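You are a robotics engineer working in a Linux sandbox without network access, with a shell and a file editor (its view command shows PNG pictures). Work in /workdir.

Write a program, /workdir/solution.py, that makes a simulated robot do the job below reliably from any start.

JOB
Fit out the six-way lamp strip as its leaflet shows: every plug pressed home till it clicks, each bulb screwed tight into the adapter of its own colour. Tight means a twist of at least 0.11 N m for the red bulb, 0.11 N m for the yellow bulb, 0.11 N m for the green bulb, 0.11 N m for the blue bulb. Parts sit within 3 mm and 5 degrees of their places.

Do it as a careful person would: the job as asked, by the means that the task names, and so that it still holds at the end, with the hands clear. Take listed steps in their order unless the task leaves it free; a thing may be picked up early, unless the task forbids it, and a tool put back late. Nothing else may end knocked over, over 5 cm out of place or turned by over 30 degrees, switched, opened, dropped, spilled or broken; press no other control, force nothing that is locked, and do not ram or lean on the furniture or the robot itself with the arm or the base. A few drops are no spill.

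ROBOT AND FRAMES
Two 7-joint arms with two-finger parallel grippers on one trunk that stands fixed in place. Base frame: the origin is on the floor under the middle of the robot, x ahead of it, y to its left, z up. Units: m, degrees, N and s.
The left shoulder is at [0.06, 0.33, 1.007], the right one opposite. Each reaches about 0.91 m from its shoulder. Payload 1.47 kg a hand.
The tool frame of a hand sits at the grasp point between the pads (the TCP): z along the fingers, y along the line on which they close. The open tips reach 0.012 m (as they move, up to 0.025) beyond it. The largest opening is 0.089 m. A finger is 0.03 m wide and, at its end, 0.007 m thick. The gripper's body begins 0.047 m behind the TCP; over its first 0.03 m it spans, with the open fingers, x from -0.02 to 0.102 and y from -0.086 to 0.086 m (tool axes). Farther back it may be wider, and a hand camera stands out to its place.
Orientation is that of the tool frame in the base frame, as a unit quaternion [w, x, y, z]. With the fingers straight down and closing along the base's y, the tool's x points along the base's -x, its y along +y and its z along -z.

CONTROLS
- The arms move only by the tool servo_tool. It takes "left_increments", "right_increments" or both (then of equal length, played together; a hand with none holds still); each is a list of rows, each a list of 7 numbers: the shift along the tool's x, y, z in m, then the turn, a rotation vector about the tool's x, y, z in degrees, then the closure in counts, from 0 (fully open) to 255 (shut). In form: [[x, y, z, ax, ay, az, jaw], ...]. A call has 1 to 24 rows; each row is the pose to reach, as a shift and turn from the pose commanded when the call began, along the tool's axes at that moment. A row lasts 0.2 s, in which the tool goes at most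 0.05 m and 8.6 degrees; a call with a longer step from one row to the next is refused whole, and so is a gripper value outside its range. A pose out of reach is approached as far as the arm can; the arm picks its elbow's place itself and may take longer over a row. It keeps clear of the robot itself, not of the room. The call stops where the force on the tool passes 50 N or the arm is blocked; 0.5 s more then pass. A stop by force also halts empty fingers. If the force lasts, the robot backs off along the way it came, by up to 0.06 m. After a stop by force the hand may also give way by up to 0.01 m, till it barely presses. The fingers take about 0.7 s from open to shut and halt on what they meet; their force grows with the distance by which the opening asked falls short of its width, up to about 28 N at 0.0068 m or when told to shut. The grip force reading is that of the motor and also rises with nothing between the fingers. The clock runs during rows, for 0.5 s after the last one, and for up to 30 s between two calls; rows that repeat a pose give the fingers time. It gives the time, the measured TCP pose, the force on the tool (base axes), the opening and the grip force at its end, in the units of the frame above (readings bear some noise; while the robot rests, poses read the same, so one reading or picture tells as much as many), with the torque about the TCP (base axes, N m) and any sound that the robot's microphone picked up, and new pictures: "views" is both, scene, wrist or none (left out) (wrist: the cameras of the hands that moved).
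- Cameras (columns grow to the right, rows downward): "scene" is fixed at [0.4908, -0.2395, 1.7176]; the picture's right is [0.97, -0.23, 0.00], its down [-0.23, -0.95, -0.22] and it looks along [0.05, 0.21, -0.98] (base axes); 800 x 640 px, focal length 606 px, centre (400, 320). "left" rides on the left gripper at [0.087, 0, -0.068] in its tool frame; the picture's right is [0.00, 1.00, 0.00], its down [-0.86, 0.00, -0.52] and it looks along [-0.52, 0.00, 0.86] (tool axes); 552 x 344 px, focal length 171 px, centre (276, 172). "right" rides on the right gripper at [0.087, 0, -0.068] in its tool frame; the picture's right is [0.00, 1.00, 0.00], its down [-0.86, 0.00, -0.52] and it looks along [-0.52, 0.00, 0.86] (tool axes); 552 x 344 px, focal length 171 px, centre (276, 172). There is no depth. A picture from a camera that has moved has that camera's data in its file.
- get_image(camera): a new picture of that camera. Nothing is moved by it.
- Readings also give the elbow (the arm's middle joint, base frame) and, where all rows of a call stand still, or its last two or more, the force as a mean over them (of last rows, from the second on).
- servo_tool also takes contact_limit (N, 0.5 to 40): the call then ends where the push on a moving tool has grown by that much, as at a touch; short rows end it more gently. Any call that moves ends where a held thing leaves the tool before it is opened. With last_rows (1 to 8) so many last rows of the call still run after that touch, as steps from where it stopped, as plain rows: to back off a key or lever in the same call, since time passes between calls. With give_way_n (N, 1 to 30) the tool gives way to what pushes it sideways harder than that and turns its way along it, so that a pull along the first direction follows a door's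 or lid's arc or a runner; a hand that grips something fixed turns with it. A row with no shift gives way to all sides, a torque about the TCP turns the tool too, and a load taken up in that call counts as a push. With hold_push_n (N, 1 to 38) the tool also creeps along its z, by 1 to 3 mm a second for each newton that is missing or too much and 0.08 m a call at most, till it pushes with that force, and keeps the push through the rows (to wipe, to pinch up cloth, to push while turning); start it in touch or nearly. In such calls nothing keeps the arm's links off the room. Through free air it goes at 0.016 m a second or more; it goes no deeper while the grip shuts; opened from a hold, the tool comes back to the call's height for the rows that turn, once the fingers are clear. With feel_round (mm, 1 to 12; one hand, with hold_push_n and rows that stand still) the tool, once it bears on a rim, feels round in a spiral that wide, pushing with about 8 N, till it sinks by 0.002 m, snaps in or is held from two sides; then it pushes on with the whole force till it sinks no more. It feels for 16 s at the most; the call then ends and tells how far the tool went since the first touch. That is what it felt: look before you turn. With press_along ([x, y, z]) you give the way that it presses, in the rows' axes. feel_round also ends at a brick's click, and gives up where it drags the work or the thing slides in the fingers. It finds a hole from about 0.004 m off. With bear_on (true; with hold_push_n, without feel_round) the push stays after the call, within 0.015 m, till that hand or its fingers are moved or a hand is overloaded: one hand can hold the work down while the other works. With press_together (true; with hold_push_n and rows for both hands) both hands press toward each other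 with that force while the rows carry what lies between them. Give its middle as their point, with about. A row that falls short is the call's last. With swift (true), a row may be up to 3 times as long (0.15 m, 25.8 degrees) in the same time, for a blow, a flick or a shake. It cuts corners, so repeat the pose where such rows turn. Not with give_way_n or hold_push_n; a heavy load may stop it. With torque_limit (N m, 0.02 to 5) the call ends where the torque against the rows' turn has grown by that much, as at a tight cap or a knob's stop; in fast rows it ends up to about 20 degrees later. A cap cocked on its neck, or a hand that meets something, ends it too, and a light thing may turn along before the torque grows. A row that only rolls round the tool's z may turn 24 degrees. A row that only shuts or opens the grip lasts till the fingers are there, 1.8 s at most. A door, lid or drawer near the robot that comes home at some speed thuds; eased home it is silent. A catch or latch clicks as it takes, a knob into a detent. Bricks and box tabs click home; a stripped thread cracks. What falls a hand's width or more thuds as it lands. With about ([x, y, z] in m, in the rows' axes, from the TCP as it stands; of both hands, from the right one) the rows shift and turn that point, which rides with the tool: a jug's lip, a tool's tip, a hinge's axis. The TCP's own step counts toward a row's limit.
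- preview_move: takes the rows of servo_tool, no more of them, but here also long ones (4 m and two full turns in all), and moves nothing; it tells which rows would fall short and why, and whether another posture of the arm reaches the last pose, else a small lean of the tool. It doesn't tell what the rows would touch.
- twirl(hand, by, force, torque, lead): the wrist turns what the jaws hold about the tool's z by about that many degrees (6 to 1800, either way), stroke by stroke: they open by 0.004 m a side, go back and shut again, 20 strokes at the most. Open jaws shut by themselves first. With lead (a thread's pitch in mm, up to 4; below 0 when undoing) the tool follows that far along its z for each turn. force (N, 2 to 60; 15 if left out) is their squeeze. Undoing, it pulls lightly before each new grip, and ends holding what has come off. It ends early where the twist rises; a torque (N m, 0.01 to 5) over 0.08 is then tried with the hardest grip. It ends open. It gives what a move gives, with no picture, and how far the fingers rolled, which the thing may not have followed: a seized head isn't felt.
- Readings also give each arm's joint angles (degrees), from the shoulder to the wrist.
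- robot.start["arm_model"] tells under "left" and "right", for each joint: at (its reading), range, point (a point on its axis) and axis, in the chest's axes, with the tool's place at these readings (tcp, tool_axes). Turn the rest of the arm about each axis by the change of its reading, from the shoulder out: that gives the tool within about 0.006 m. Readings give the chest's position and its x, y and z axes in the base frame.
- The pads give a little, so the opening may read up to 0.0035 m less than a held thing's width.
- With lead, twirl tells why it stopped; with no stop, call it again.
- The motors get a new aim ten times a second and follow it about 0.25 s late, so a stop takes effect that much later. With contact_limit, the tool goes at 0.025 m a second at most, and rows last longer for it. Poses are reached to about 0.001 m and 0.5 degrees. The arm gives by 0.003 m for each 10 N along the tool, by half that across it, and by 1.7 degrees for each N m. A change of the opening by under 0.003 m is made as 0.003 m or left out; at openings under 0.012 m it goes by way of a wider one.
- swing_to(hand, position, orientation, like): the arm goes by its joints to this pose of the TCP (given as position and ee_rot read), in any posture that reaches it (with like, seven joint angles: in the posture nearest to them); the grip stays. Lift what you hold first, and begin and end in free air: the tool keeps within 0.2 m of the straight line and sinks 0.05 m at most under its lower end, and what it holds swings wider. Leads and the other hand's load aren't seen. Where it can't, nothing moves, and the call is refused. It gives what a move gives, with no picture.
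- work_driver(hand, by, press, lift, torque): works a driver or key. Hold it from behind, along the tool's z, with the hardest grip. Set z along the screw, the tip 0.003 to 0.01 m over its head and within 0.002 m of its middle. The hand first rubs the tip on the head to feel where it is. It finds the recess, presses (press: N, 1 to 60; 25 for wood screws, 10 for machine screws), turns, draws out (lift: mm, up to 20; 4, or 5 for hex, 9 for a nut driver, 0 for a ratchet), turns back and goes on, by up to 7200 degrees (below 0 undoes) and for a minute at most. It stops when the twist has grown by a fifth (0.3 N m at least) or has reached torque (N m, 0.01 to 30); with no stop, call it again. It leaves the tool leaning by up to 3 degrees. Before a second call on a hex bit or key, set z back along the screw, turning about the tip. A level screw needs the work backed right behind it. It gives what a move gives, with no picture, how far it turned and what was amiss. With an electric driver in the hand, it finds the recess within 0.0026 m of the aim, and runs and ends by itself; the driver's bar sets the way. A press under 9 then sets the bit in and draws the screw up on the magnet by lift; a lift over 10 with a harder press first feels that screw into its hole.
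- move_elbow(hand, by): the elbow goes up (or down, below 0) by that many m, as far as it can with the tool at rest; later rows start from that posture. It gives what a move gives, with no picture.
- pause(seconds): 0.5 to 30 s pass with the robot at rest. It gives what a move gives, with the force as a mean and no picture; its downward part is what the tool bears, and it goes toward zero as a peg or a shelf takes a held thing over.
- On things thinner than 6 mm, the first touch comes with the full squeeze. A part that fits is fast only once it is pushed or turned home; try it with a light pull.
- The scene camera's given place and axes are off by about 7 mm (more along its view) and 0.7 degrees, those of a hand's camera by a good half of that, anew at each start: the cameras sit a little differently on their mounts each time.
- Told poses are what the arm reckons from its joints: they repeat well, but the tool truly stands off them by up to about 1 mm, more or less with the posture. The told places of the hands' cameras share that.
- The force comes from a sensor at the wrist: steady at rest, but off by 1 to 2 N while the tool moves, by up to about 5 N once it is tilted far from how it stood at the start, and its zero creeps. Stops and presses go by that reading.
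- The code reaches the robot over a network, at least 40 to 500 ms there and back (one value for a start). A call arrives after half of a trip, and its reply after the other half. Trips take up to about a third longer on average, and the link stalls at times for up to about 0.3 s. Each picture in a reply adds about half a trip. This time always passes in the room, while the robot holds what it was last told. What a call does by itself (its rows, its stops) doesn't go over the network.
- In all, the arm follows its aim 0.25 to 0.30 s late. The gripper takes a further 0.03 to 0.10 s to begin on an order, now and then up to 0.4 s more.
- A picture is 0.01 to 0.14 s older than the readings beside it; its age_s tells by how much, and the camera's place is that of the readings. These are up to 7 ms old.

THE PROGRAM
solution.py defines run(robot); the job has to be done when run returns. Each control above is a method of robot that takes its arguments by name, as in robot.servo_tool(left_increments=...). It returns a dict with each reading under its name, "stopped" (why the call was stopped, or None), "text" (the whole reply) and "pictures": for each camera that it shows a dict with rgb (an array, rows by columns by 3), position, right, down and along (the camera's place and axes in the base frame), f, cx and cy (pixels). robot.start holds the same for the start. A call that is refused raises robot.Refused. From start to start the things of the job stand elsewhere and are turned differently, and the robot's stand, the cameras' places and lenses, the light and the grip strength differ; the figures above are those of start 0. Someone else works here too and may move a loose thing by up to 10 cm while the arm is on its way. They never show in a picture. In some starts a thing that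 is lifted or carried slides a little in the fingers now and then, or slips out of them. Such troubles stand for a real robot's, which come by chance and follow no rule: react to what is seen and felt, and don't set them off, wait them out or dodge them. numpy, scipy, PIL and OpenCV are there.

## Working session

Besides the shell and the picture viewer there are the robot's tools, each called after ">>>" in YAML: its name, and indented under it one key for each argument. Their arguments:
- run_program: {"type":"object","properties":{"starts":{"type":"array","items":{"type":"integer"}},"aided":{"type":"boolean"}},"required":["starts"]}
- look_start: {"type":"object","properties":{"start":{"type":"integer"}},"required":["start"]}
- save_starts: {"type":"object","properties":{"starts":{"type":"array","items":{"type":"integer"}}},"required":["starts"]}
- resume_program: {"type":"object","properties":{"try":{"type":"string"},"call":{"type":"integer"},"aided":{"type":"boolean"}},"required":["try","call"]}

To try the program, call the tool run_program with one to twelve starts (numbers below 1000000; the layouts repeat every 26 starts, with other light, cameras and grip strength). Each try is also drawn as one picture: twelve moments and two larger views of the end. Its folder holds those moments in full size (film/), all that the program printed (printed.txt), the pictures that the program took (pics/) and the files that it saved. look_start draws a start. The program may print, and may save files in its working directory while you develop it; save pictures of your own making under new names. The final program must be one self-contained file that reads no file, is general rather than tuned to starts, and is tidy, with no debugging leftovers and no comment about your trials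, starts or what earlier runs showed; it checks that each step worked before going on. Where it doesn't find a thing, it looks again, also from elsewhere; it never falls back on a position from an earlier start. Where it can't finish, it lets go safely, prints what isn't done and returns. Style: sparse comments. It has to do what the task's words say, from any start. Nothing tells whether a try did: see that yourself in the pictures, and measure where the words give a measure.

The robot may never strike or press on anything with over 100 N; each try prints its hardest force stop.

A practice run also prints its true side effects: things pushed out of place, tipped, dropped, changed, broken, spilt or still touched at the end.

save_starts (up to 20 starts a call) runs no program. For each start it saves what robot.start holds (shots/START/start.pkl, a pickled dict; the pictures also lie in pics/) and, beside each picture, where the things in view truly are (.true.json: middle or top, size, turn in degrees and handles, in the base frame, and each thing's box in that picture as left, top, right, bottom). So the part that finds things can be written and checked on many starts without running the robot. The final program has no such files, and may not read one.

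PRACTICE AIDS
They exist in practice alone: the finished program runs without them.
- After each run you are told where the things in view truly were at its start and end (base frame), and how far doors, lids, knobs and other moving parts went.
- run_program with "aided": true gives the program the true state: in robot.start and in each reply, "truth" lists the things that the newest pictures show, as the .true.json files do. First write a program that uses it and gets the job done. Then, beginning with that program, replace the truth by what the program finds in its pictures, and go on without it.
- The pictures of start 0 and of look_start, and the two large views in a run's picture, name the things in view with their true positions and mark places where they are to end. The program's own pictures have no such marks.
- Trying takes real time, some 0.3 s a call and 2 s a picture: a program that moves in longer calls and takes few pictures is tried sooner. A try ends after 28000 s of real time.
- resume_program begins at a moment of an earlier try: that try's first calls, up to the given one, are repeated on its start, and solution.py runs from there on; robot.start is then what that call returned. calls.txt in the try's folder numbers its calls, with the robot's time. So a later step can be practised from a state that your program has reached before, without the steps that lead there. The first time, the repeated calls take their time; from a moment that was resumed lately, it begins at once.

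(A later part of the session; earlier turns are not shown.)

```bash
cd /workdir && wc -l src/*.py && ls exp | head -100
```

```text
   116 src/a_geom.py
   265 src/b_solids.py
   260 src/c_vision.py
   243 src/d_parts.py
   134 src/e_arm.py
   106 src/f_hand.py
   158 src/g_plan.py
   253 src/h_cell.py
   357 src/i_handling.py
   169 src/j_job.py
  2061 total
ba.py
base.py
col.py
dev.py
e10.py
e11.py
e12.py
e13.py
e2.py
e3.py
e4.py
e40.py
e41.py
e5.py
e6.py
e7.py
e8.py
e9.py
meas.py
meas2.py
mv.py
mv2.py
off.py
plugs.py
pv.py
st.py
t1.py
t10.py
t11.py
t12.py
t13.py
t14.py
t15.py
t16.py
t17.py
t18.py
t19.py
t2.py
t20.py
t21.py
t22.py
t23.py
t24.py
t25.py
t26.py
t27.py
t3.py
t30.py
t31.py
t32.py
t33.py
t34.py
t35.py
t36.py
t37.py
t38.py
t39.py
t4.py
t40.py
t41.py
t42.py
t42a.py
t43.py
t44.py
t45.py
t46.py
t5.py
t6.py
t7.py
t8.py
t9.py
tk.py
tr.py
```

```bash
cd /workdir && cat src/i_handling.py
```

```text
# ---------------------------------------------------------------- handling

# The twist to aim for and the least to accept; both leave room for the sensor's noise above the 0.11 N m asked.
TIGHT, TIGHT_ENOUGH = 0.15, 0.13


def hole_goal(cell, part):
    sites = [cell.bench.rack @ Pose(p - (0 if part.shape.pins else HOLE_DEPTH) * EZ) for p in HOLES]
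    free = [s for s in sites if clearance(s.p + np.outer([0.02, 0.045], EZ), 0.026, cell.others(part), 0.01) > 0
            and not (part.pose and np.linalg.norm(s.p - part.pose.p) < 0.008)]
    return Goal(free, side_holds(part, TOP_SLANTS if part.pose and part.upright else SIDE_SLANTS),
                PIN_LENGTH if part.shape.pins else HOLE_DEPTH)


def mouth_goal(cell, part):
    return Goal([cell.adapter(part).mouth()], side_holds(part, TOP_SLANTS if part.upright else STEM_SLANTS), THREAD_DEPTH)


def socket_goal(cell, part):
    homes = [cell.bench.strip @ level(*(SOCKETS[k] - SOCKET_DEPTH * EZ), SOCKET_TURN) for k in part.sockets]
    free = [h for h in homes if all(np.linalg.norm(h.p - p.pose.p) > 0.025 for p in cell.others(part))]
    return Goal(free, side_holds(part, TOP_SLANTS), PIN_LENGTH + SOCKET_DEPTH - 0.005, keyed=True, sweep=30)


def rest_goal(cell, part, others=None):
    """The roomiest places to lay a part down on the rack, away from its holes."""
    shape, rack = part.shape, cell.bench.rack
    others = cell.others(part) if others is None else others
    sites = [laid(part, rack.at([x + way * (shape.grip - (shape.top + shape.foot) / 2), y, shape.radius]),
                  bearing(way * rack.R[:, 0])).pose
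             for x, y, way in product((-0.156, 0, 0.156), (-0.03 if shape.pins else -0.012, 0.03), (1, -1))]
    axis = np.outer(np.linspace(shape.foot + 0.01, shape.top - 0.01, 4), EZ)
    room = clearance(np.array([site.at(axis) for site in sites]), shape.radius, others, 0.03)
    return Goal([site for site, r in zip(sites, room) if r > max(0.008, room.max() - 0.006)],
                [*side_holds(part, ANY_SLANTS, ANY_DEPTHS), *end_holds(part)], 0.014)


def holding(hand):
    return -0.006 < hand.gap - hand.load.width < 0.003


def centred(load):
    """The load once the jaws have drawn it to their middle."""
    shape, pose = load.shape, load.pose
    if load.endwise:
        return load.moved(pose.shifted(-load.span.mean() * EY))
    centre = load.centre * [1, 0, 1]
    axis = unit(centre - pose.p if load.kind == "bulb" else pose.z * [1, 0, 1])
    return load.moved(along(centre - shape.grip * axis, axis, pose.R[:, 0]))


def secure(hand):
    """Whether the pads still bear on the load's full width."""
    x, _, z = hand.load.pose.at(np.outer(np.linspace(*hand.load.shape.waist, 20), EZ)).T
    return ((np.abs(x) < 0.013) & (z < tip_reach(hand.gap) + 0.001)).mean() > 0.12


def grasp(cell, plan):
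    """Shut the fingers on the part where it is. Gives the arm's drift there."""
    hand, part = plan.hand, plan.part
    planned = part.moved(part.pose)
    cell.take_turn(hand)
    hand.set_gap(plan.opening)
    cell.go(hand, plan.posture)
    view = cell.look(hand)
    cell.review(part)
    swivel = Rotation.align_vectors([part.pose.z], [planned.pose.z])[0].as_matrix()
    tool = Pose(part.centre + swivel @ (plan.tool.p - planned.centre), swivel @ plan.tool.R)
    if np.linalg.norm(tool.p - plan.tool.p) > 0.012:
        raise Setback(f"the {part.name} has moved")
    aim = view.drift.inverse() @ tool
    hand.follow([aim @ Pose(-back * EZ) for back in np.linspace(APPROACH - 0.004, 0, 11)] + [aim], contact_limit=6)
    if np.linalg.norm(hand.pose.p - aim.p) < 0.004:
        hand.set_gap(0)
    hand.load = centred(part.moved((view.drift @ hand.pose).inverse() @ part.pose))
    if hand.jaw < 255 or not holding(hand):
        hand.load = None
        hand.set_gap(plan.opening)
        hand.move(hand.aim @ Pose(-APPROACH * EZ), 0.01)
        raise Setback(f"the fingers did not get hold of the {part.name}")
    hand.part, part.pose, cell.views = part, None, []
    return view.drift


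def lift(cell, hand):
    """Raise the load, drawing it back along its length first where it is hooked. False if it stays held down."""
    part, start = hand.load.moved(hand.pose @ hand.load.pose), hand.aim
    for draw in [way_out(part, cell.obstacles())] + [0.018 * unit(part.pose.z * [1, 1, 0])] * (not part.upright):
        if draw.any():
            hand.move(start.shifted(draw + 0.002 * EZ), 0.004, contact_limit=6)
        low = hand.aim
        if hand.move(low.shifted(LIFT * EZ), 0.01, contact_limit=7):
            return True
        if hand.read("force")[2] > -4:
            hand.move(low.shifted(LIFT * EZ), 0.02)
            return True
        hand.move(low)
    return False


def pick(cell, plan):
    hand, name = plan.hand, plan.part.name
    grasp(cell, plan)
    if not lift(cell, hand):
        let_go(cell, hand, hand.pose @ hand.load.pose)
        raise Setback(f"something holds the {name} down")
    plan.part.turned, plan.part.stuck = 0.0, False
    check_load(cell, hand)
    if not (plan.goal.lying or secure(hand)):
        put_down_here(cell, hand)
        raise Setback(f"the {name} was sliding out of the fingers")


def check_load(cell, hand):
    """Measure how the part sits in the hand. Gives the arm's drift."""
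    if not holding(hand):
        raise Setback(f"the {hand.load.name} slipped from the fingers")
    view = cell.look(hand)
    if hand.load.endwise:
        return view.drift
    seen = fit_load(view, hand.load)
    # Seen from its top, a plug's depth and lean show less exactly than they are known from the grasp.
    slack = 0.004 if seen.shape.pins and hand.load.pose.z[2] < -0.75 else 0
    if seen.score > 0.35 and np.linalg.norm(seen.tip - hand.load.tip) > slack:
        hand.load.pose = seen.pose
    return view.drift


def bring(cell, hand, goal):
    """Bring the load above one of the goal's sites. Gives the pose it is to have there."""
    solids = cell.obstacles()
    seats = [s for s in goal.seats(hand.load, solids) if not goal.keyed or s[3] % 180 == 0]
    seats = within_reach(hand, seats, 30)
    if seats:
        q, cost = hand.chain.postures([goal.station(*s[1:3]) for s in seats], hand.q, solids)
        cost += effort(hand.q, q) + np.array([[s[0] + np.linalg.norm(s[1].p - hand.pose.p)] for s in seats])
        for i, k in zip(*np.unravel_index(np.argsort(cost, axis=None)[:5], cost.shape)):
            if np.isfinite(cost[i, k]):
                with suppress(NoWay):
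                    cell.go(hand, q[i, k])
                    return seats[i][2]
    raise NoWay(f"no way to bring the {hand.load.name} to its place")


def carry(cell, hand, goal):
    """As bring, but again if the load shifts on the way. Also gives the arm's drift at the site."""
    for _ in range(3):
        before = hand.load.moved(hand.load.pose)
        pose, drift = bring(cell, hand, goal), check_load(cell, hand)
        if angle_between(before.pose.z, hand.load.pose.z) < 8 and np.linalg.norm(before.centre - hand.load.centre) < 0.007:
            return pose, drift
    raise Setback(f"the {hand.load.name} keeps sliding in the fingers")


def lower(hand, seat, gently_at, last=-0.004):
    """Go down to the seat until something is felt, slowly near the given heights. Gives the height left."""
    hand.ease()
    height, poses = (hand.aim.p - seat.p)[2], []
    while not poses or height > last and len(poses) < 24:
        above = min([height - h - 0.0035 for h in gently_at if h - 0.004 < height] + [1])
        height -= np.clip(above, 0.0012, 0.005)
        poses.append(seat.shifted(height * EZ))
    hand.follow(poses, contact_limit=3)
    return (hand.pose.p - seat.p)[2]


def let_go(cell, hand, pose):
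    shape = hand.load.shape
    hand.set_gap(loose_gap(hand.load))
    hand.part.pose, hand.part, hand.load, cell.views = pose, None, None, []
    hand.rise(shape.top - shape.grip + 0.028)


def put_down_here(cell, hand):
    hand.part.inspected = False
    low = hand.aim.shifted((cell.bench.table + hand.load.shape.radius - hand.aim.at(hand.load.centre)[2]) * EZ)
    for _ in range(3):
        if lower(hand, low, []) < 0 or hand.readings["stopped"]:
            break
    let_go(cell, hand, hand.pose @ hand.load.pose)


def lay_down(cell, hand, goal):
    pose, drift = carry(cell, hand, goal)
    hand.part.rests, hand.part.inspected = hand.part.rests + 1, False
    lower(hand, drift.inverse() @ pose @ hand.load.pose.inverse(), [0], -0.006)
    let_go(cell, hand, pose)


def probes(load, pose, seat, heights):
    """Shifts at which to try a hole, in mm. heights: how high the tries so far have stopped."""
    side = seat.R[:, 1]
    outward = unit(np.cross(side, EZ))
    if load.shape.pins:
        yield from [k * 2.4 * pose.R[:, 0] for k in (0, 1, -1, 2, -2)] + [k * outward for k in (4, -4, 7, -7)]
        return
    yield from (0 * side, 4 * outward, -4 * outward, 3 * side, -3 * side)
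    # A bulb's tapered foot sinks the deeper the nearer it is to the hole's middle.
    yield 0.65 * ((heights[2] - heights[1]) * outward + (heights[4] - heights[3]) * side) / MM
    yield from (9 * outward, -9 * outward)


def set_in(cell, hand, goal):
    """Stand the load in a hole, trying beside it where its foot catches on the rim. Gives its pose there."""
    pose, drift = carry(cell, hand, goal)
    seat, heights = drift.inverse() @ pose @ hand.load.pose.inverse(), []
    for shift in probes(hand.load, pose, seat, heights):
        heights.append(lower(hand, seat.shifted(shift * MM), [goal.depth, 0]))
        felt = hand.readings["stopped"] or hand.load.shape.pins
        if felt and heights[-1] < 0.45 * goal.depth:
            return pose
        hand.rise(max(0.004, seat.p[2] + goal.depth + 0.003 - hand.pose.p[2]))
        if not felt:
            break
    hand.rise(0.01)
    raise Setback(f"the {hand.load.name} does not go in")


def stand_up(cell, hand, goal):
    let_go(cell, hand, set_in(cell, hand, goal))


def find_holes(hand, home):
    """Twist the plug on the socket's floor, at one spot after another, until its pins drop in."""
    def height():
        return (hand.pose @ hand.load.pose).p[2] - home.p[2]

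    for x, y in ((0, 0), (0, -3), (0, 3), (3, 0), (-3, 0)):
        seat = home @ level(x * MM, y * MM, 0, 20) @ hand.load.pose.inverse()
        hand.move(seat.shifted((PIN_LENGTH + 0.005) * EZ))
        floor = lower(hand, seat, [PIN_LENGTH, PIN_LENGTH - 0.004], PIN_LENGTH - 0.008)
        for limit in (0.06, 0.08, 0.1):
            angles = np.arange(0, max(41 - clockwise(seat, hand.pose), 3), 2)[:24]
            free = hand.press(5, angles, torque_limit=limit, give_way_n=2)
            if not free or height() < floor - 0.0025:
                hand.press(9, [-2, -4, -6, -6, -6, -6], torque_limit=0.1, give_way_n=2)
                if height() < floor - 0.0035 or height() < PIN_LENGTH - 0.0045:
                    return True
            if free:
                break
        hand.rise(PIN_LENGTH + 0.005 - height())
    return False


def plug_in(cell, hand, goal):
    part, (pose, drift) = hand.part, carry(cell, hand, goal)
    if not find_holes(hand, drift.inverse() @ pose):
        part.pins_known = False
        raise Setback(f"the pins of the {part.name} do not find their holes")
    for force in (26, 32, 38):
        hand.press(force, np.clip(-15 * hand.twist(), -5, 5) * np.minimum(np.arange(1, 9) / 2, 1), give_way_n=3)
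        if hand.heard("snap"):
            let_go(cell, hand, pose)
            return cell.fitted.append(part)
    hand.rise(goal.depth + HOVER)
    raise Setback(f"the {part.name} did not click")


class Turner:
    """Turns a standing bulb stroke by stroke. What the wrist reads at no twist changes as the hand
    goes round, so that reading is noted whenever the jaws are open."""

    def __init__(self, hand, sweep):
        self.hand, self.sweep, self.middle = hand, sweep, hand.pose
        self.centre = self.middle.at(hand.load.centre)
        self.idle = [(0.0, hand.twist())]

    @property
    def angle(self):
        return clockwise(self.middle, self.hand.pose)

    def zero(self, angles):
        noted, twists = np.transpose(self.idle)
        known = heading(noted) + EZ
        return (heading(angles) + EZ) @ np.linalg.solve(known.T @ known + 0.003 * np.eye(3), known.T @ twists)

    def twist(self):
        return self.hand.twist() - self.zero(self.angle)

    def release(self):
        """Open the jaws. Gives the twist that they bore."""
        held = self.hand.twist()
        self.hand.set_gap(loose_gap(self.hand.load))
        self.idle.append((self.angle, self.hand.twist()))
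        return held - (self.hand.twist() + self.zero(self.angle)) / 2

    def go_round(self, angle, sunk):
        self.hand.move((about(self.centre, EZ, -angle) @ self.middle).shifted(-sunk * EZ))
        self.idle.append((self.angle, self.hand.twist()))

    def run_down(self, push):
        """Turn to the end of the stroke. False if the bulb resists before."""
        for _ in range(6):
            left = self.sweep - self.angle
            if left < 3:
                break
            angles = np.linspace(0, left, 1 + int(np.ceil(left / 6.5)))[1:]
            wander = self.zero(self.angle + angles) - self.zero(self.angle)
            count = max(2, np.cumprod(np.abs(wander) < 0.04).sum())
            limit = 0.06 + max(wander[:count].max(), 0)
            if not self.hand.press(push, angles[:count], torque_limit=limit, give_way_n=2) or self.twist() > 0.06:
                return False
        return True

    def tighten(self):
        """Turn on in small steps until the twist is there. False if the bulb still runs freely."""
        step = 2
        while self.angle < self.sweep and self.twist() < TIGHT:
            poses = [about(self.centre, EZ, -step * t) @ self.hand.aim for t in (0.5, 1, 1, 1)]
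            if not self.hand.follow(poses) or self.angle > 36 - self.sweep and self.twist() < 0.04:
                break
            step = np.clip(80 * (TIGHT - self.twist()) + 0.8, 1, 6)
        return self.twist() > 0.04


def screw_in(cell, plan):
    hand, part, sweep = plan.hand, plan.part, plan.goal.sweep
    drift = grasp(cell, plan)
    stand = along(hand.pose.at(hand.load.centre) - part.shape.grip * EZ, EZ)
    hand.load.pose = hand.pose.inverse() @ stand
    turner, at_first, resists, twist = Turner(hand, sweep), part.turned, False, 0

    def sunk():
        return THREAD_LEAD * max(min(part.turned, THREAD_TURN) - at_first, 0) / 360

    try:
        turner.release()
        turner.go_round(sweep, 0)
        for _ in range(8 + int(0.6 * THREAD_TURN / sweep)):
            turner.go_round(-sweep, sunk())
            hand.set_gap(0)
            if not holding(hand):
                break
            resists = turner.tighten() if resists else not turner.run_down(3 + 3 * min(part.tries, 2))
            part.turned += turner.angle + sweep
            twist = turner.release()
            if twist > TIGHT_ENOUGH or part.turned > 1.5 * THREAD_TURN:
                break
    finally:
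        let_go(cell, hand, drift @ stand.shifted(-sunk() * EZ))
    if twist <= TIGHT_ENOUGH:
        raise Setback(f"the {part.name} does not get tight")
    if part.turned < 0.8 * THREAD_TURN and not part.stuck:
        part.stuck = True
        raise Setback(f"the {part.name} got stiff too early")
    cell.fitted.append(part)


def unload(cell, hand):
    """Put down what the hand still holds: in a hole, on the rack, or else where it is."""
    for goal, action in ((hole_goal, stand_up), (rest_goal, lay_down)):
        if hand.load and holding(hand):
            with suppress(Setback):
                action(cell, hand, goal(cell, hand.part))
    if hand.load and holding(hand):
        put_down_here(cell, hand)
    hand.part = hand.load = None
```

```bash
cd /workdir && cat src/a_geom.py src/b_solids.py
```

```text
"""Fit out the six-way lamp strip: night lights, adapters, then the bulbs, in the leaflet's order."""
from contextlib import suppress
from functools import lru_cache
from itertools import product

import cv2
import numpy as np
from scipy.ndimage import map_coordinates
from scipy.spatial.transform import Rotation

MM = 1e-3
EX, EY, EZ = np.eye(3)

# The kit's measures. Rack and strip frames: origin mid top face, x along, y toward the leaflet.
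RACK_HALF, RACK_HEIGHT = np.array([204, 67.5]) * MM, 25 * MM
HOLES = np.array([[x, y, 0] for y in (-40, 40) for x in (-86, 86)]) * MM
SLOTS = np.array([[x, y, 0] for y in (-40, 40) for x in (-172, 0, 172)]) * MM
HOLE_RADIUS, SLOT_HALF = 13.55 * MM, np.array([12, 2.6]) * MM
TABLE_CORNER = np.array([-248, -136]) * MM
STRIP_HALF, STRIP_HEIGHT = np.array([196, 27]) * MM, 50 * MM
SOCKETS = np.array([[64 * (i - 2.5), 0, 0] for i in range(6)]) * MM
SOCKET_RADIUS, SOCKET_DEPTH, SOCKET_TURN = 19.2 * MM, 17 * MM, 45.0
PIN_SPREAD, PIN_LENGTH, PIN_HOLE_RADIUS = 9.5 * MM, 19 * MM, 2.45 * MM
HOLE_DEPTH, THREAD_DEPTH, THREAD_LEAD, THREAD_TURN = 23 * MM, 13.7 * MM, 3.6 * MM, 720
FULL_GAP = 88.8 * MM


def unit(v):
    v = np.asarray(v, float)
    return v / np.maximum(np.linalg.norm(v, axis=-1, keepdims=True), 1e-12)


def dot(a, b):
    return (a * b).sum(-1)


def grid(*ticks):
    return np.stack(np.meshgrid(*ticks), -1).reshape(-1, len(ticks))


def turn(axis, degrees):
    return Rotation.from_rotvec(np.radians(degrees) * unit(axis)).as_matrix()


def spin(vector):
    return Rotation.from_rotvec(vector).as_matrix()


def heading(degrees):
    a = np.radians(degrees)
    return np.stack([np.cos(a), np.sin(a), 0 * a], -1)


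def bearing(v):
    return np.degrees(np.arctan2(v[1], v[0]))


def wrap(degrees, period=360):
    return (degrees + period / 2) % period - period / 2


def angle_between(a, b):
    return np.degrees(np.arccos(np.clip(dot(unit(a), unit(b)), -1, 1)))


class Pose:
    def __init__(self, p, R=np.eye(3)):
        self.p, self.R = np.array(p, float), np.array(R, float)

    def __matmul__(self, other):
        return Pose(self.at(other.p), self.R @ other.R)

    def at(self, points):
        return np.asarray(points) @ self.R.T + self.p

    def local(self, points):
        return (np.asarray(points) - self.p) @ self.R

    def inverse(self):
        return Pose(-self.p @ self.R, self.R.T)

    def shifted(self, by):
        return Pose(self.p + by, self.R)

    def nudged(self, x):
        return self @ Pose(x[:3], spin(x[3:6]))

    def as_nudge(self):
        return np.r_[self.p, Rotation.from_matrix(self.R).as_rotvec()]

    @property
    def z(self):
        return self.R[:, 2]


def level(x, y, z, yaw):
    return Pose([x, y, z], turn(EZ, yaw))


def clockwise(first, last):
    """The turn from one pose to another, seen from above."""
    return -Rotation.from_matrix(last.R @ first.R.T).as_rotvec(degrees=True)[2]


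def about(centre, axis, degrees):
    R = turn(axis, degrees)
    return Pose(centre - R @ centre, R)


def along(p, axis, side=EX):
    """The pose at p whose z is the axis and whose x is nearest to side."""
    z = unit(axis)
    if abs(unit(side) @ z) > 0.99:
        side = np.cross(z, EY if abs(z[1]) < 0.7 else EX)
    x = unit(side - (side @ z) * z)
    return Pose(p, np.c_[x, np.cross(z, x), z])
# ---------------------------------------------------------------- solids

class Box:
    def __init__(self, frame, low, high):
        low, high = np.minimum(low, high), np.maximum(low, high)
        self.pose, self.half = frame @ Pose((low + high) / 2), (high - low) / 2
        self.centre, self.size = self.pose.p, np.linalg.norm(self.half)
        self.extent = np.abs(self.pose.R) @ self.half

    def distance(self, points):
        d = np.abs(self.pose.local(points)) - self.half
        return np.linalg.norm(np.maximum(d, 0), axis=-1) + np.minimum(d.max(-1), 0)

    def skin(self, step):
        points = grid(*(np.linspace(-1, 1, int(np.ceil(2 * h / step)) + 1) for h in self.half))
        return self.pose.at(points[np.abs(points).max(1) == 1] * self.half)


def arc(h, half_height, radius, first, last, steps, paint):
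    return [(h + half_height * np.sin(a), radius * np.cos(a), paint)
            for a in np.radians(np.linspace(first, last, steps))]


class Shape:
    """A turned body. Its profile lists (height, radius, paint of the face that follows), in mm."""

    def __init__(self, profile, waist, holds, radius, pins):
        self.corners = np.array([c[:2] for c in profile]) * MM
        self.paints = [c[2] for c in profile[:-1]]
        self.holds, self.radius, self.pins = np.array(holds) * MM, radius * MM, pins
        self.grip, self.waist = self.holds[0], np.array(waist) * MM
        self.top = self.corners[:, 0].max()
        self.foot = -PIN_LENGTH if pins else 0.0
        rings = []
        for i, (a, b) in enumerate(zip(self.corners, self.corners[1:])):
            dh, dr = unit(b - a)
            for t in np.linspace(0, 1, 1 + int(np.ceil(np.linalg.norm(b - a) / (3 * MM)))):
                rings.append([*(a + t * (b - a)), -dr, dh, i])
        h, r, nh, nr, face = np.array(rings).T
        self.face = face.astype(int)
        self.ring_paint = np.array(self.paints)[self.face]
        self.out = heading(np.arange(48) * 7.5)
        self.points = r[:, None, None] * self.out + h[:, None, None] * EZ
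        self.normals = nr[:, None, None] * self.out + nh[:, None, None] * EZ
        self.ends = np.vstack([*self.points, *[PIN_SPREAD * self.out - PIN_LENGTH * EZ] * pins])
        self.table = self._distance_table()

    def _distance_table(self):
        h, r = np.mgrid[-60:140:0.5, 0:80:0.5] * MM
        spot = np.stack([h, r], -1)
        pieces = list(zip(self.corners, self.corners[1:]))
        table, crossings = np.full(h.shape, np.inf), np.zeros(h.shape, int)
        for a, b in pieces:
            t = np.clip((spot - a) @ (b - a) / ((b - a) @ (b - a)), 0, 1)
            table = np.minimum(table, np.linalg.norm(spot - a - t[..., None] * (b - a), axis=-1))
            if a[0] != b[0]:
                wall = a[1] + (h - a[0]) * (b[1] - a[1]) / (b[0] - a[0])
                crossings += ((a[0] > h) != (b[0] > h)) & (wall > r)
        return np.where(crossings % 2, -table, table)

    def distance(self, points):
        h, r = points[..., 2] / MM, np.hypot(points[..., 0], points[..., 1]) / MM
        i, j = np.clip(h, -60, 139), np.minimum(r, 79)
        return self.table[np.rint(2 * i + 120).astype(int), np.rint(2 * j).astype(int)] + np.hypot(h - i, r - j) * MM

    def outline(self, eye):
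        """Edges seen from eye (own frame): points, normals of their planes of sight, paints within."""
        P, N, paint = self.points, self.normals, np.repeat(self.ring_paint[:, None], 48, 1)
        facing = dot(N, unit(eye - P))
        found = []
        for shift in ((0, -1), (-1, 0)):
            P2, N2, facing2, paint2 = (np.roll(a, shift, (0, 1)) for a in (P, N, facing, paint))
            rim = (facing * facing2 < 0) & (np.hypot(P[..., 0], P[..., 1]) > 3 * MM)
            if shift[0]:
                joint = (np.diff(self.face, append=self.face[-1]) > 0)[:, None]
                rim &= joint
                seam = joint & (paint != paint2) & (facing > 0.1) & (facing2 > 0.1)
                seam &= (paint == "colour") | (paint2 == "colour")
                tangent = np.broadcast_to(np.cross(EZ, self.out), P.shape)[seam]
                away = np.where(paint[seam] == "colour", 1, -1)[:, None]
                found.append((P[seam], away * unit(np.cross(eye - P[seam], tangent)),
                              np.full(seam.sum(), "colour")))
            t = (facing[rim] / (facing[rim] - facing2[rim]))[:, None]
            found.append((P[rim] + t * (P2[rim] - P[rim]), unit(N[rim] + t * (N2[rim] - N[rim])),
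                          np.where(facing[rim] > 0, paint[rim], paint2[rim])))
        points, normals, paints = (np.concatenate(a) for a in zip(*found))
        keep = np.unique(np.rint(points / (2.5 * MM)), axis=0, return_index=True)[1]
        return points[keep], normals[keep], paints[keep]


SHAPES = {
    "night light": Shape([(0, 0, "pale"), (0, 18, "pale"), (19, 18, "pale"), (19, 23.1, "pale")]
                         + [(h, r, "colour") for h, r in ((39, 23.1), (43, 22.5), (46.2, 21), (48.9, 18.5),
                                                          (51.1, 15.2), (52.7, 11), (53.7, 6.1), (54, 0))],
                         waist=(20, 40), holds=(30, 35), radius=23.5, pins=True),
    "adapter": Shape([(0, 0, "dark"), (0, 18, "dark"), (20, 18, "colour"), (20, 20.5, "colour"),
                      (62, 20.5, "colour"), (62, 14.5, "bore"), (40, 14.5, "bore"), (40, 0, "bore")],
                     waist=(20, 62), holds=(42, 50), radius=20.5, pins=True),
    "bulb": Shape([(0, 0, "bore"), (0, 6, "bore"), (4.8, 12.3, "pale"), (23, 12.8, "colour"), (36.5, 15.2, "colour")]
                  + arc(53.5, 22.2, 22.2, -42, 90, 13, "colour"), waist=(52, 55), holds=(53.5,), radius=22.5, pins=False),
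}


class Part:
    """A part of the kit. Its pose has z from foot to top and, for a plug, x from pin to pin."""

    def __init__(self, kind, colour, pose=None):
        self.kind, self.colour, self.shape, self.pose = kind, colour, SHAPES[kind], pose
        self.name = kind if kind == "night light" else f"{colour} {kind}"
        self.size, self.extent = 0.06, np.full(3, 0.052)
        self.score, self.tries, self.rests, self.turned = 0.0, 0, 0, 0.0
        self.inspected = self.pins_known = self.stuck = False

    def moved(self, pose):
        return Part(self.kind, self.colour, pose)

    @property
    def centre(self):
        return self.pose.at(self.shape.grip * EZ)

    @property
    def tip(self):
        return self.pose.at(self.shape.foot * EZ)

    @property
    def upright(self):
        return self.pose.z[2] > 0.9

    @property
    def endwise(self):
        """For a part posed in the tool frame: whether the jaws close on its ends."""
        return abs(self.pose.z[1]) > 0.7

    @property
    def stem_hidden(self):
        """For a part posed in the tool frame: whether it is a bulb whose globe and the fingers screen its stem."""
        return self.kind == "bulb" and self.pose.z[0] > 0.5

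    @property
    def span(self):
        """For a part posed in the tool frame: where along y the two pads meet it."""
        if not self.endwise:
            return self.centre[1] + np.array([-1, 1]) * self.shape.radius
        y = self.pose.at(self.shape.ends)[:, 1]
        return np.array([y.min(), y.max()])

    @property
    def width(self):
        return float(np.round(np.ptp(self.span), 4))

    def mouth(self, turned=0):
        """Where a bulb stands in this adapter once its thread has been turned that far."""
        return self.pose @ Pose((self.shape.top - THREAD_DEPTH - THREAD_LEAD * turned / 360) * EZ)

    def distance(self, points):
        return self.shape.distance(self.pose.local(points))

    def pin_boxes(self):
        return [Box(self.pose, np.array([-0.0105, -0.0105, -PIN_LENGTH]), np.array([0.0105, 0.0105, 0]))] * self.shape.pins


def tip_reach(gap):
    return 0.012 - 0.042 + np.sqrt(0.055 ** 2 - (0.0355 - (0.0888 - gap) / 2) ** 2)


def gripper_boxes(tool, gap, with_camera=True):
    g, tip = gap / 2 / MM, tip_reach(gap) / MM
    spans = [((-26, -54, -90), (26, 54, -45)), ((-36, -52, -155), (36, 52, -90)),
             ((-59, -26, -121), (-33, 26, -81)), ((-38, -57, -186), (38, 38, -155))]
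    spans += [((36, -6, -130), (72, 6, -92)), ((70, -15, -100), (105, 15, -48))] * with_camera
    fingers = [((-15.5, g, tip - 45), (15.5, g + 8, tip)), ((-9, g + 8, tip - 45), (9, g + 15.5, tip - 12)),
               ((-11, g, tip - 58), (11, g + 21, tip - 38)), ((-11, g - 8, tip - 68), (11, g + 35, tip - 52)),
               ((-7, 40, -80), (7, 60 + 0.6 * g, tip - 64))]
    spans += [(np.multiply(a, [1, s, 1]), np.multiply(b, [1, s, 1])) for s in (-1, 1) for a, b in fingers]
    return [Box(tool, np.multiply(a, MM), np.multiply(b, MM)) for a, b in spans]


def clearance(points, padding, solids, most):
    """For each row of padded points, the distance to the nearest solid, up to most."""
    flat = points.reshape(-1, 3)
    x, y, z = np.ascontiguousarray(flat.T)
    reach = most + np.max(padding)
    distance, low, high = np.full(len(flat), reach), flat.min(0), flat.max(0)
    for solid in solids:
        a, b = solid.centre - solid.extent - reach, solid.centre + solid.extent + reach
        if (a < high).all() and (b > low).all():
            near = np.flatnonzero((z < b[2]) & (x > a[0]) & (x < b[0]) & (y > a[1]) & (y < b[1]))
            distance[near] = np.minimum(distance[near], solid.distance(flat[near]))
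    return np.minimum((distance.reshape(points.shape[:-1]) - padding).min(-1), most)


def shortfall(room, wanted):
    return np.maximum(1 - room / wanted, 0) ** 2


class Body:
    """Points on a gripper, and on what it holds, in the tool frame."""

    def __init__(self, gap, load=None, fine=False):
        boxes = gripper_boxes(Pose(np.zeros(3)), gap)
        tips = [box.centre[2] > -0.025 for box in boxes]
        skins = [box.skin(0.007 if tip and fine else 0.02) for box, tip in zip(boxes, tips)]
        pads = [0 if tip else 3 * MM for tip in tips]
        if load:
            skins += [load.pose.at(load.shape.points[::2, ::6].reshape(-1, 3)), *(p.skin(0.02) for p in load.pin_boxes())]
        self.points = np.concatenate(skins)
        self.padding = np.concatenate([np.full(len(s), pad) for s, pad in zip(skins, pads + [0, 0])])

    def room(self, p, R, solids, most):
        return clearance(self.points @ np.transpose(R, (0, 2, 1)) + np.asarray(p)[:, None], self.padding, solids, most)


@lru_cache
def gripper(gap, fine=True):
    return Body(gap, fine=fine)


class Bench:
    """The fixed things, placed by the rack and the strip."""

    def __init__(self, rack, strip):
        self.rack, self.strip = rack, strip

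    @property
    def table(self):
        return self.rack.p[2] - RACK_HEIGHT

    def fixtures(self):
        rack, strip = RACK_HALF, STRIP_HALF
        return [Box(self.rack, np.r_[-rack, -RACK_HEIGHT], np.r_[rack, 0]),
                Box(self.strip, np.r_[-strip, -STRIP_HEIGHT], np.r_[strip, 0])]

    def surroundings(self):
        """Table, the strip's board, the leaflets, the wall and the next kit, each with room to spare."""
        table = self.rack @ Pose(-RACK_HEIGHT * EZ)
        spans = [((-700, -500, -300), (900, 600, 0)), ((-226, 134, 0), (226, 226, 6.5)), ((-900, 410, 0), (900, 700, 900)),
                 ((297, -18, 0), (363, 192, 26)), ((317, 2, 0), (343, 87, 139)), ((300, 115, 0), (360, 175, 94)),
                 ((398, -75, 0), (900, 230, 60))]
        leaning = table @ Pose([0, 0.222, 0], turn(EX, -24))
        return ([Box(table, np.multiply(a, MM), np.multiply(b, MM)) for a, b in spans]
                + [Box(leaning, np.array([-0.25, 0, 0]), np.array([0.9, 0.15, 0.3]))])

    def burial(self, points):
        """How deep the deepest of the points lies within the table, the rack or the strip."""
        depth = self.table - points[:, 2]
        for box, frame, wells, radius in zip(self.fixtures(), (self.rack, self.strip), (HOLES, SOCKETS),
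                                             (HOLE_RADIUS, SOCKET_RADIUS)):
            beside = np.linalg.norm(frame.local(points)[:, None, :2] - wells[:, :2], axis=2).min(1) - radius
            depth = np.maximum(depth, np.minimum(-box.distance(points), beside))
        return depth.max()

    def edges(self):
        """Rims of holes and sockets: points, tangents, the way from dark to bright, and on which fixture."""
        rims = []
        pins = [s + k * PIN_SPREAD * heading(SOCKET_TURN) - SOCKET_DEPTH * EZ for s in SOCKETS for k in (-1, 1)]
        for frame, which, centres, radius, count in ((self.rack, 0, HOLES, HOLE_RADIUS, 20),
                                                     (self.strip, 1, SOCKETS, SOCKET_RADIUS, 24),
                                                     (self.strip, 1, pins, PIN_HOLE_RADIUS, 6)):
            out = heading(np.arange(count) * 360 / count)
            rims += [(frame.at(c + radius * out), out @ frame.R.T, np.full(count, which)) for c in centres]
        out = np.array([EX, -EX] + 3 * [EY] + 3 * [-EY])
        spots = out * np.r_[SLOT_HALF, 0] + np.outer([0, 0, -8, 0, 8, -8, 0, 8], EX) * MM
        rims += [(self.rack.at(c + spots), out @ self.rack.R.T, np.zeros(8, int)) for c in SLOTS]
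        points, out, which = (np.concatenate(a) for a in zip(*rims))
        return points, np.cross(EZ, out), out, which
```

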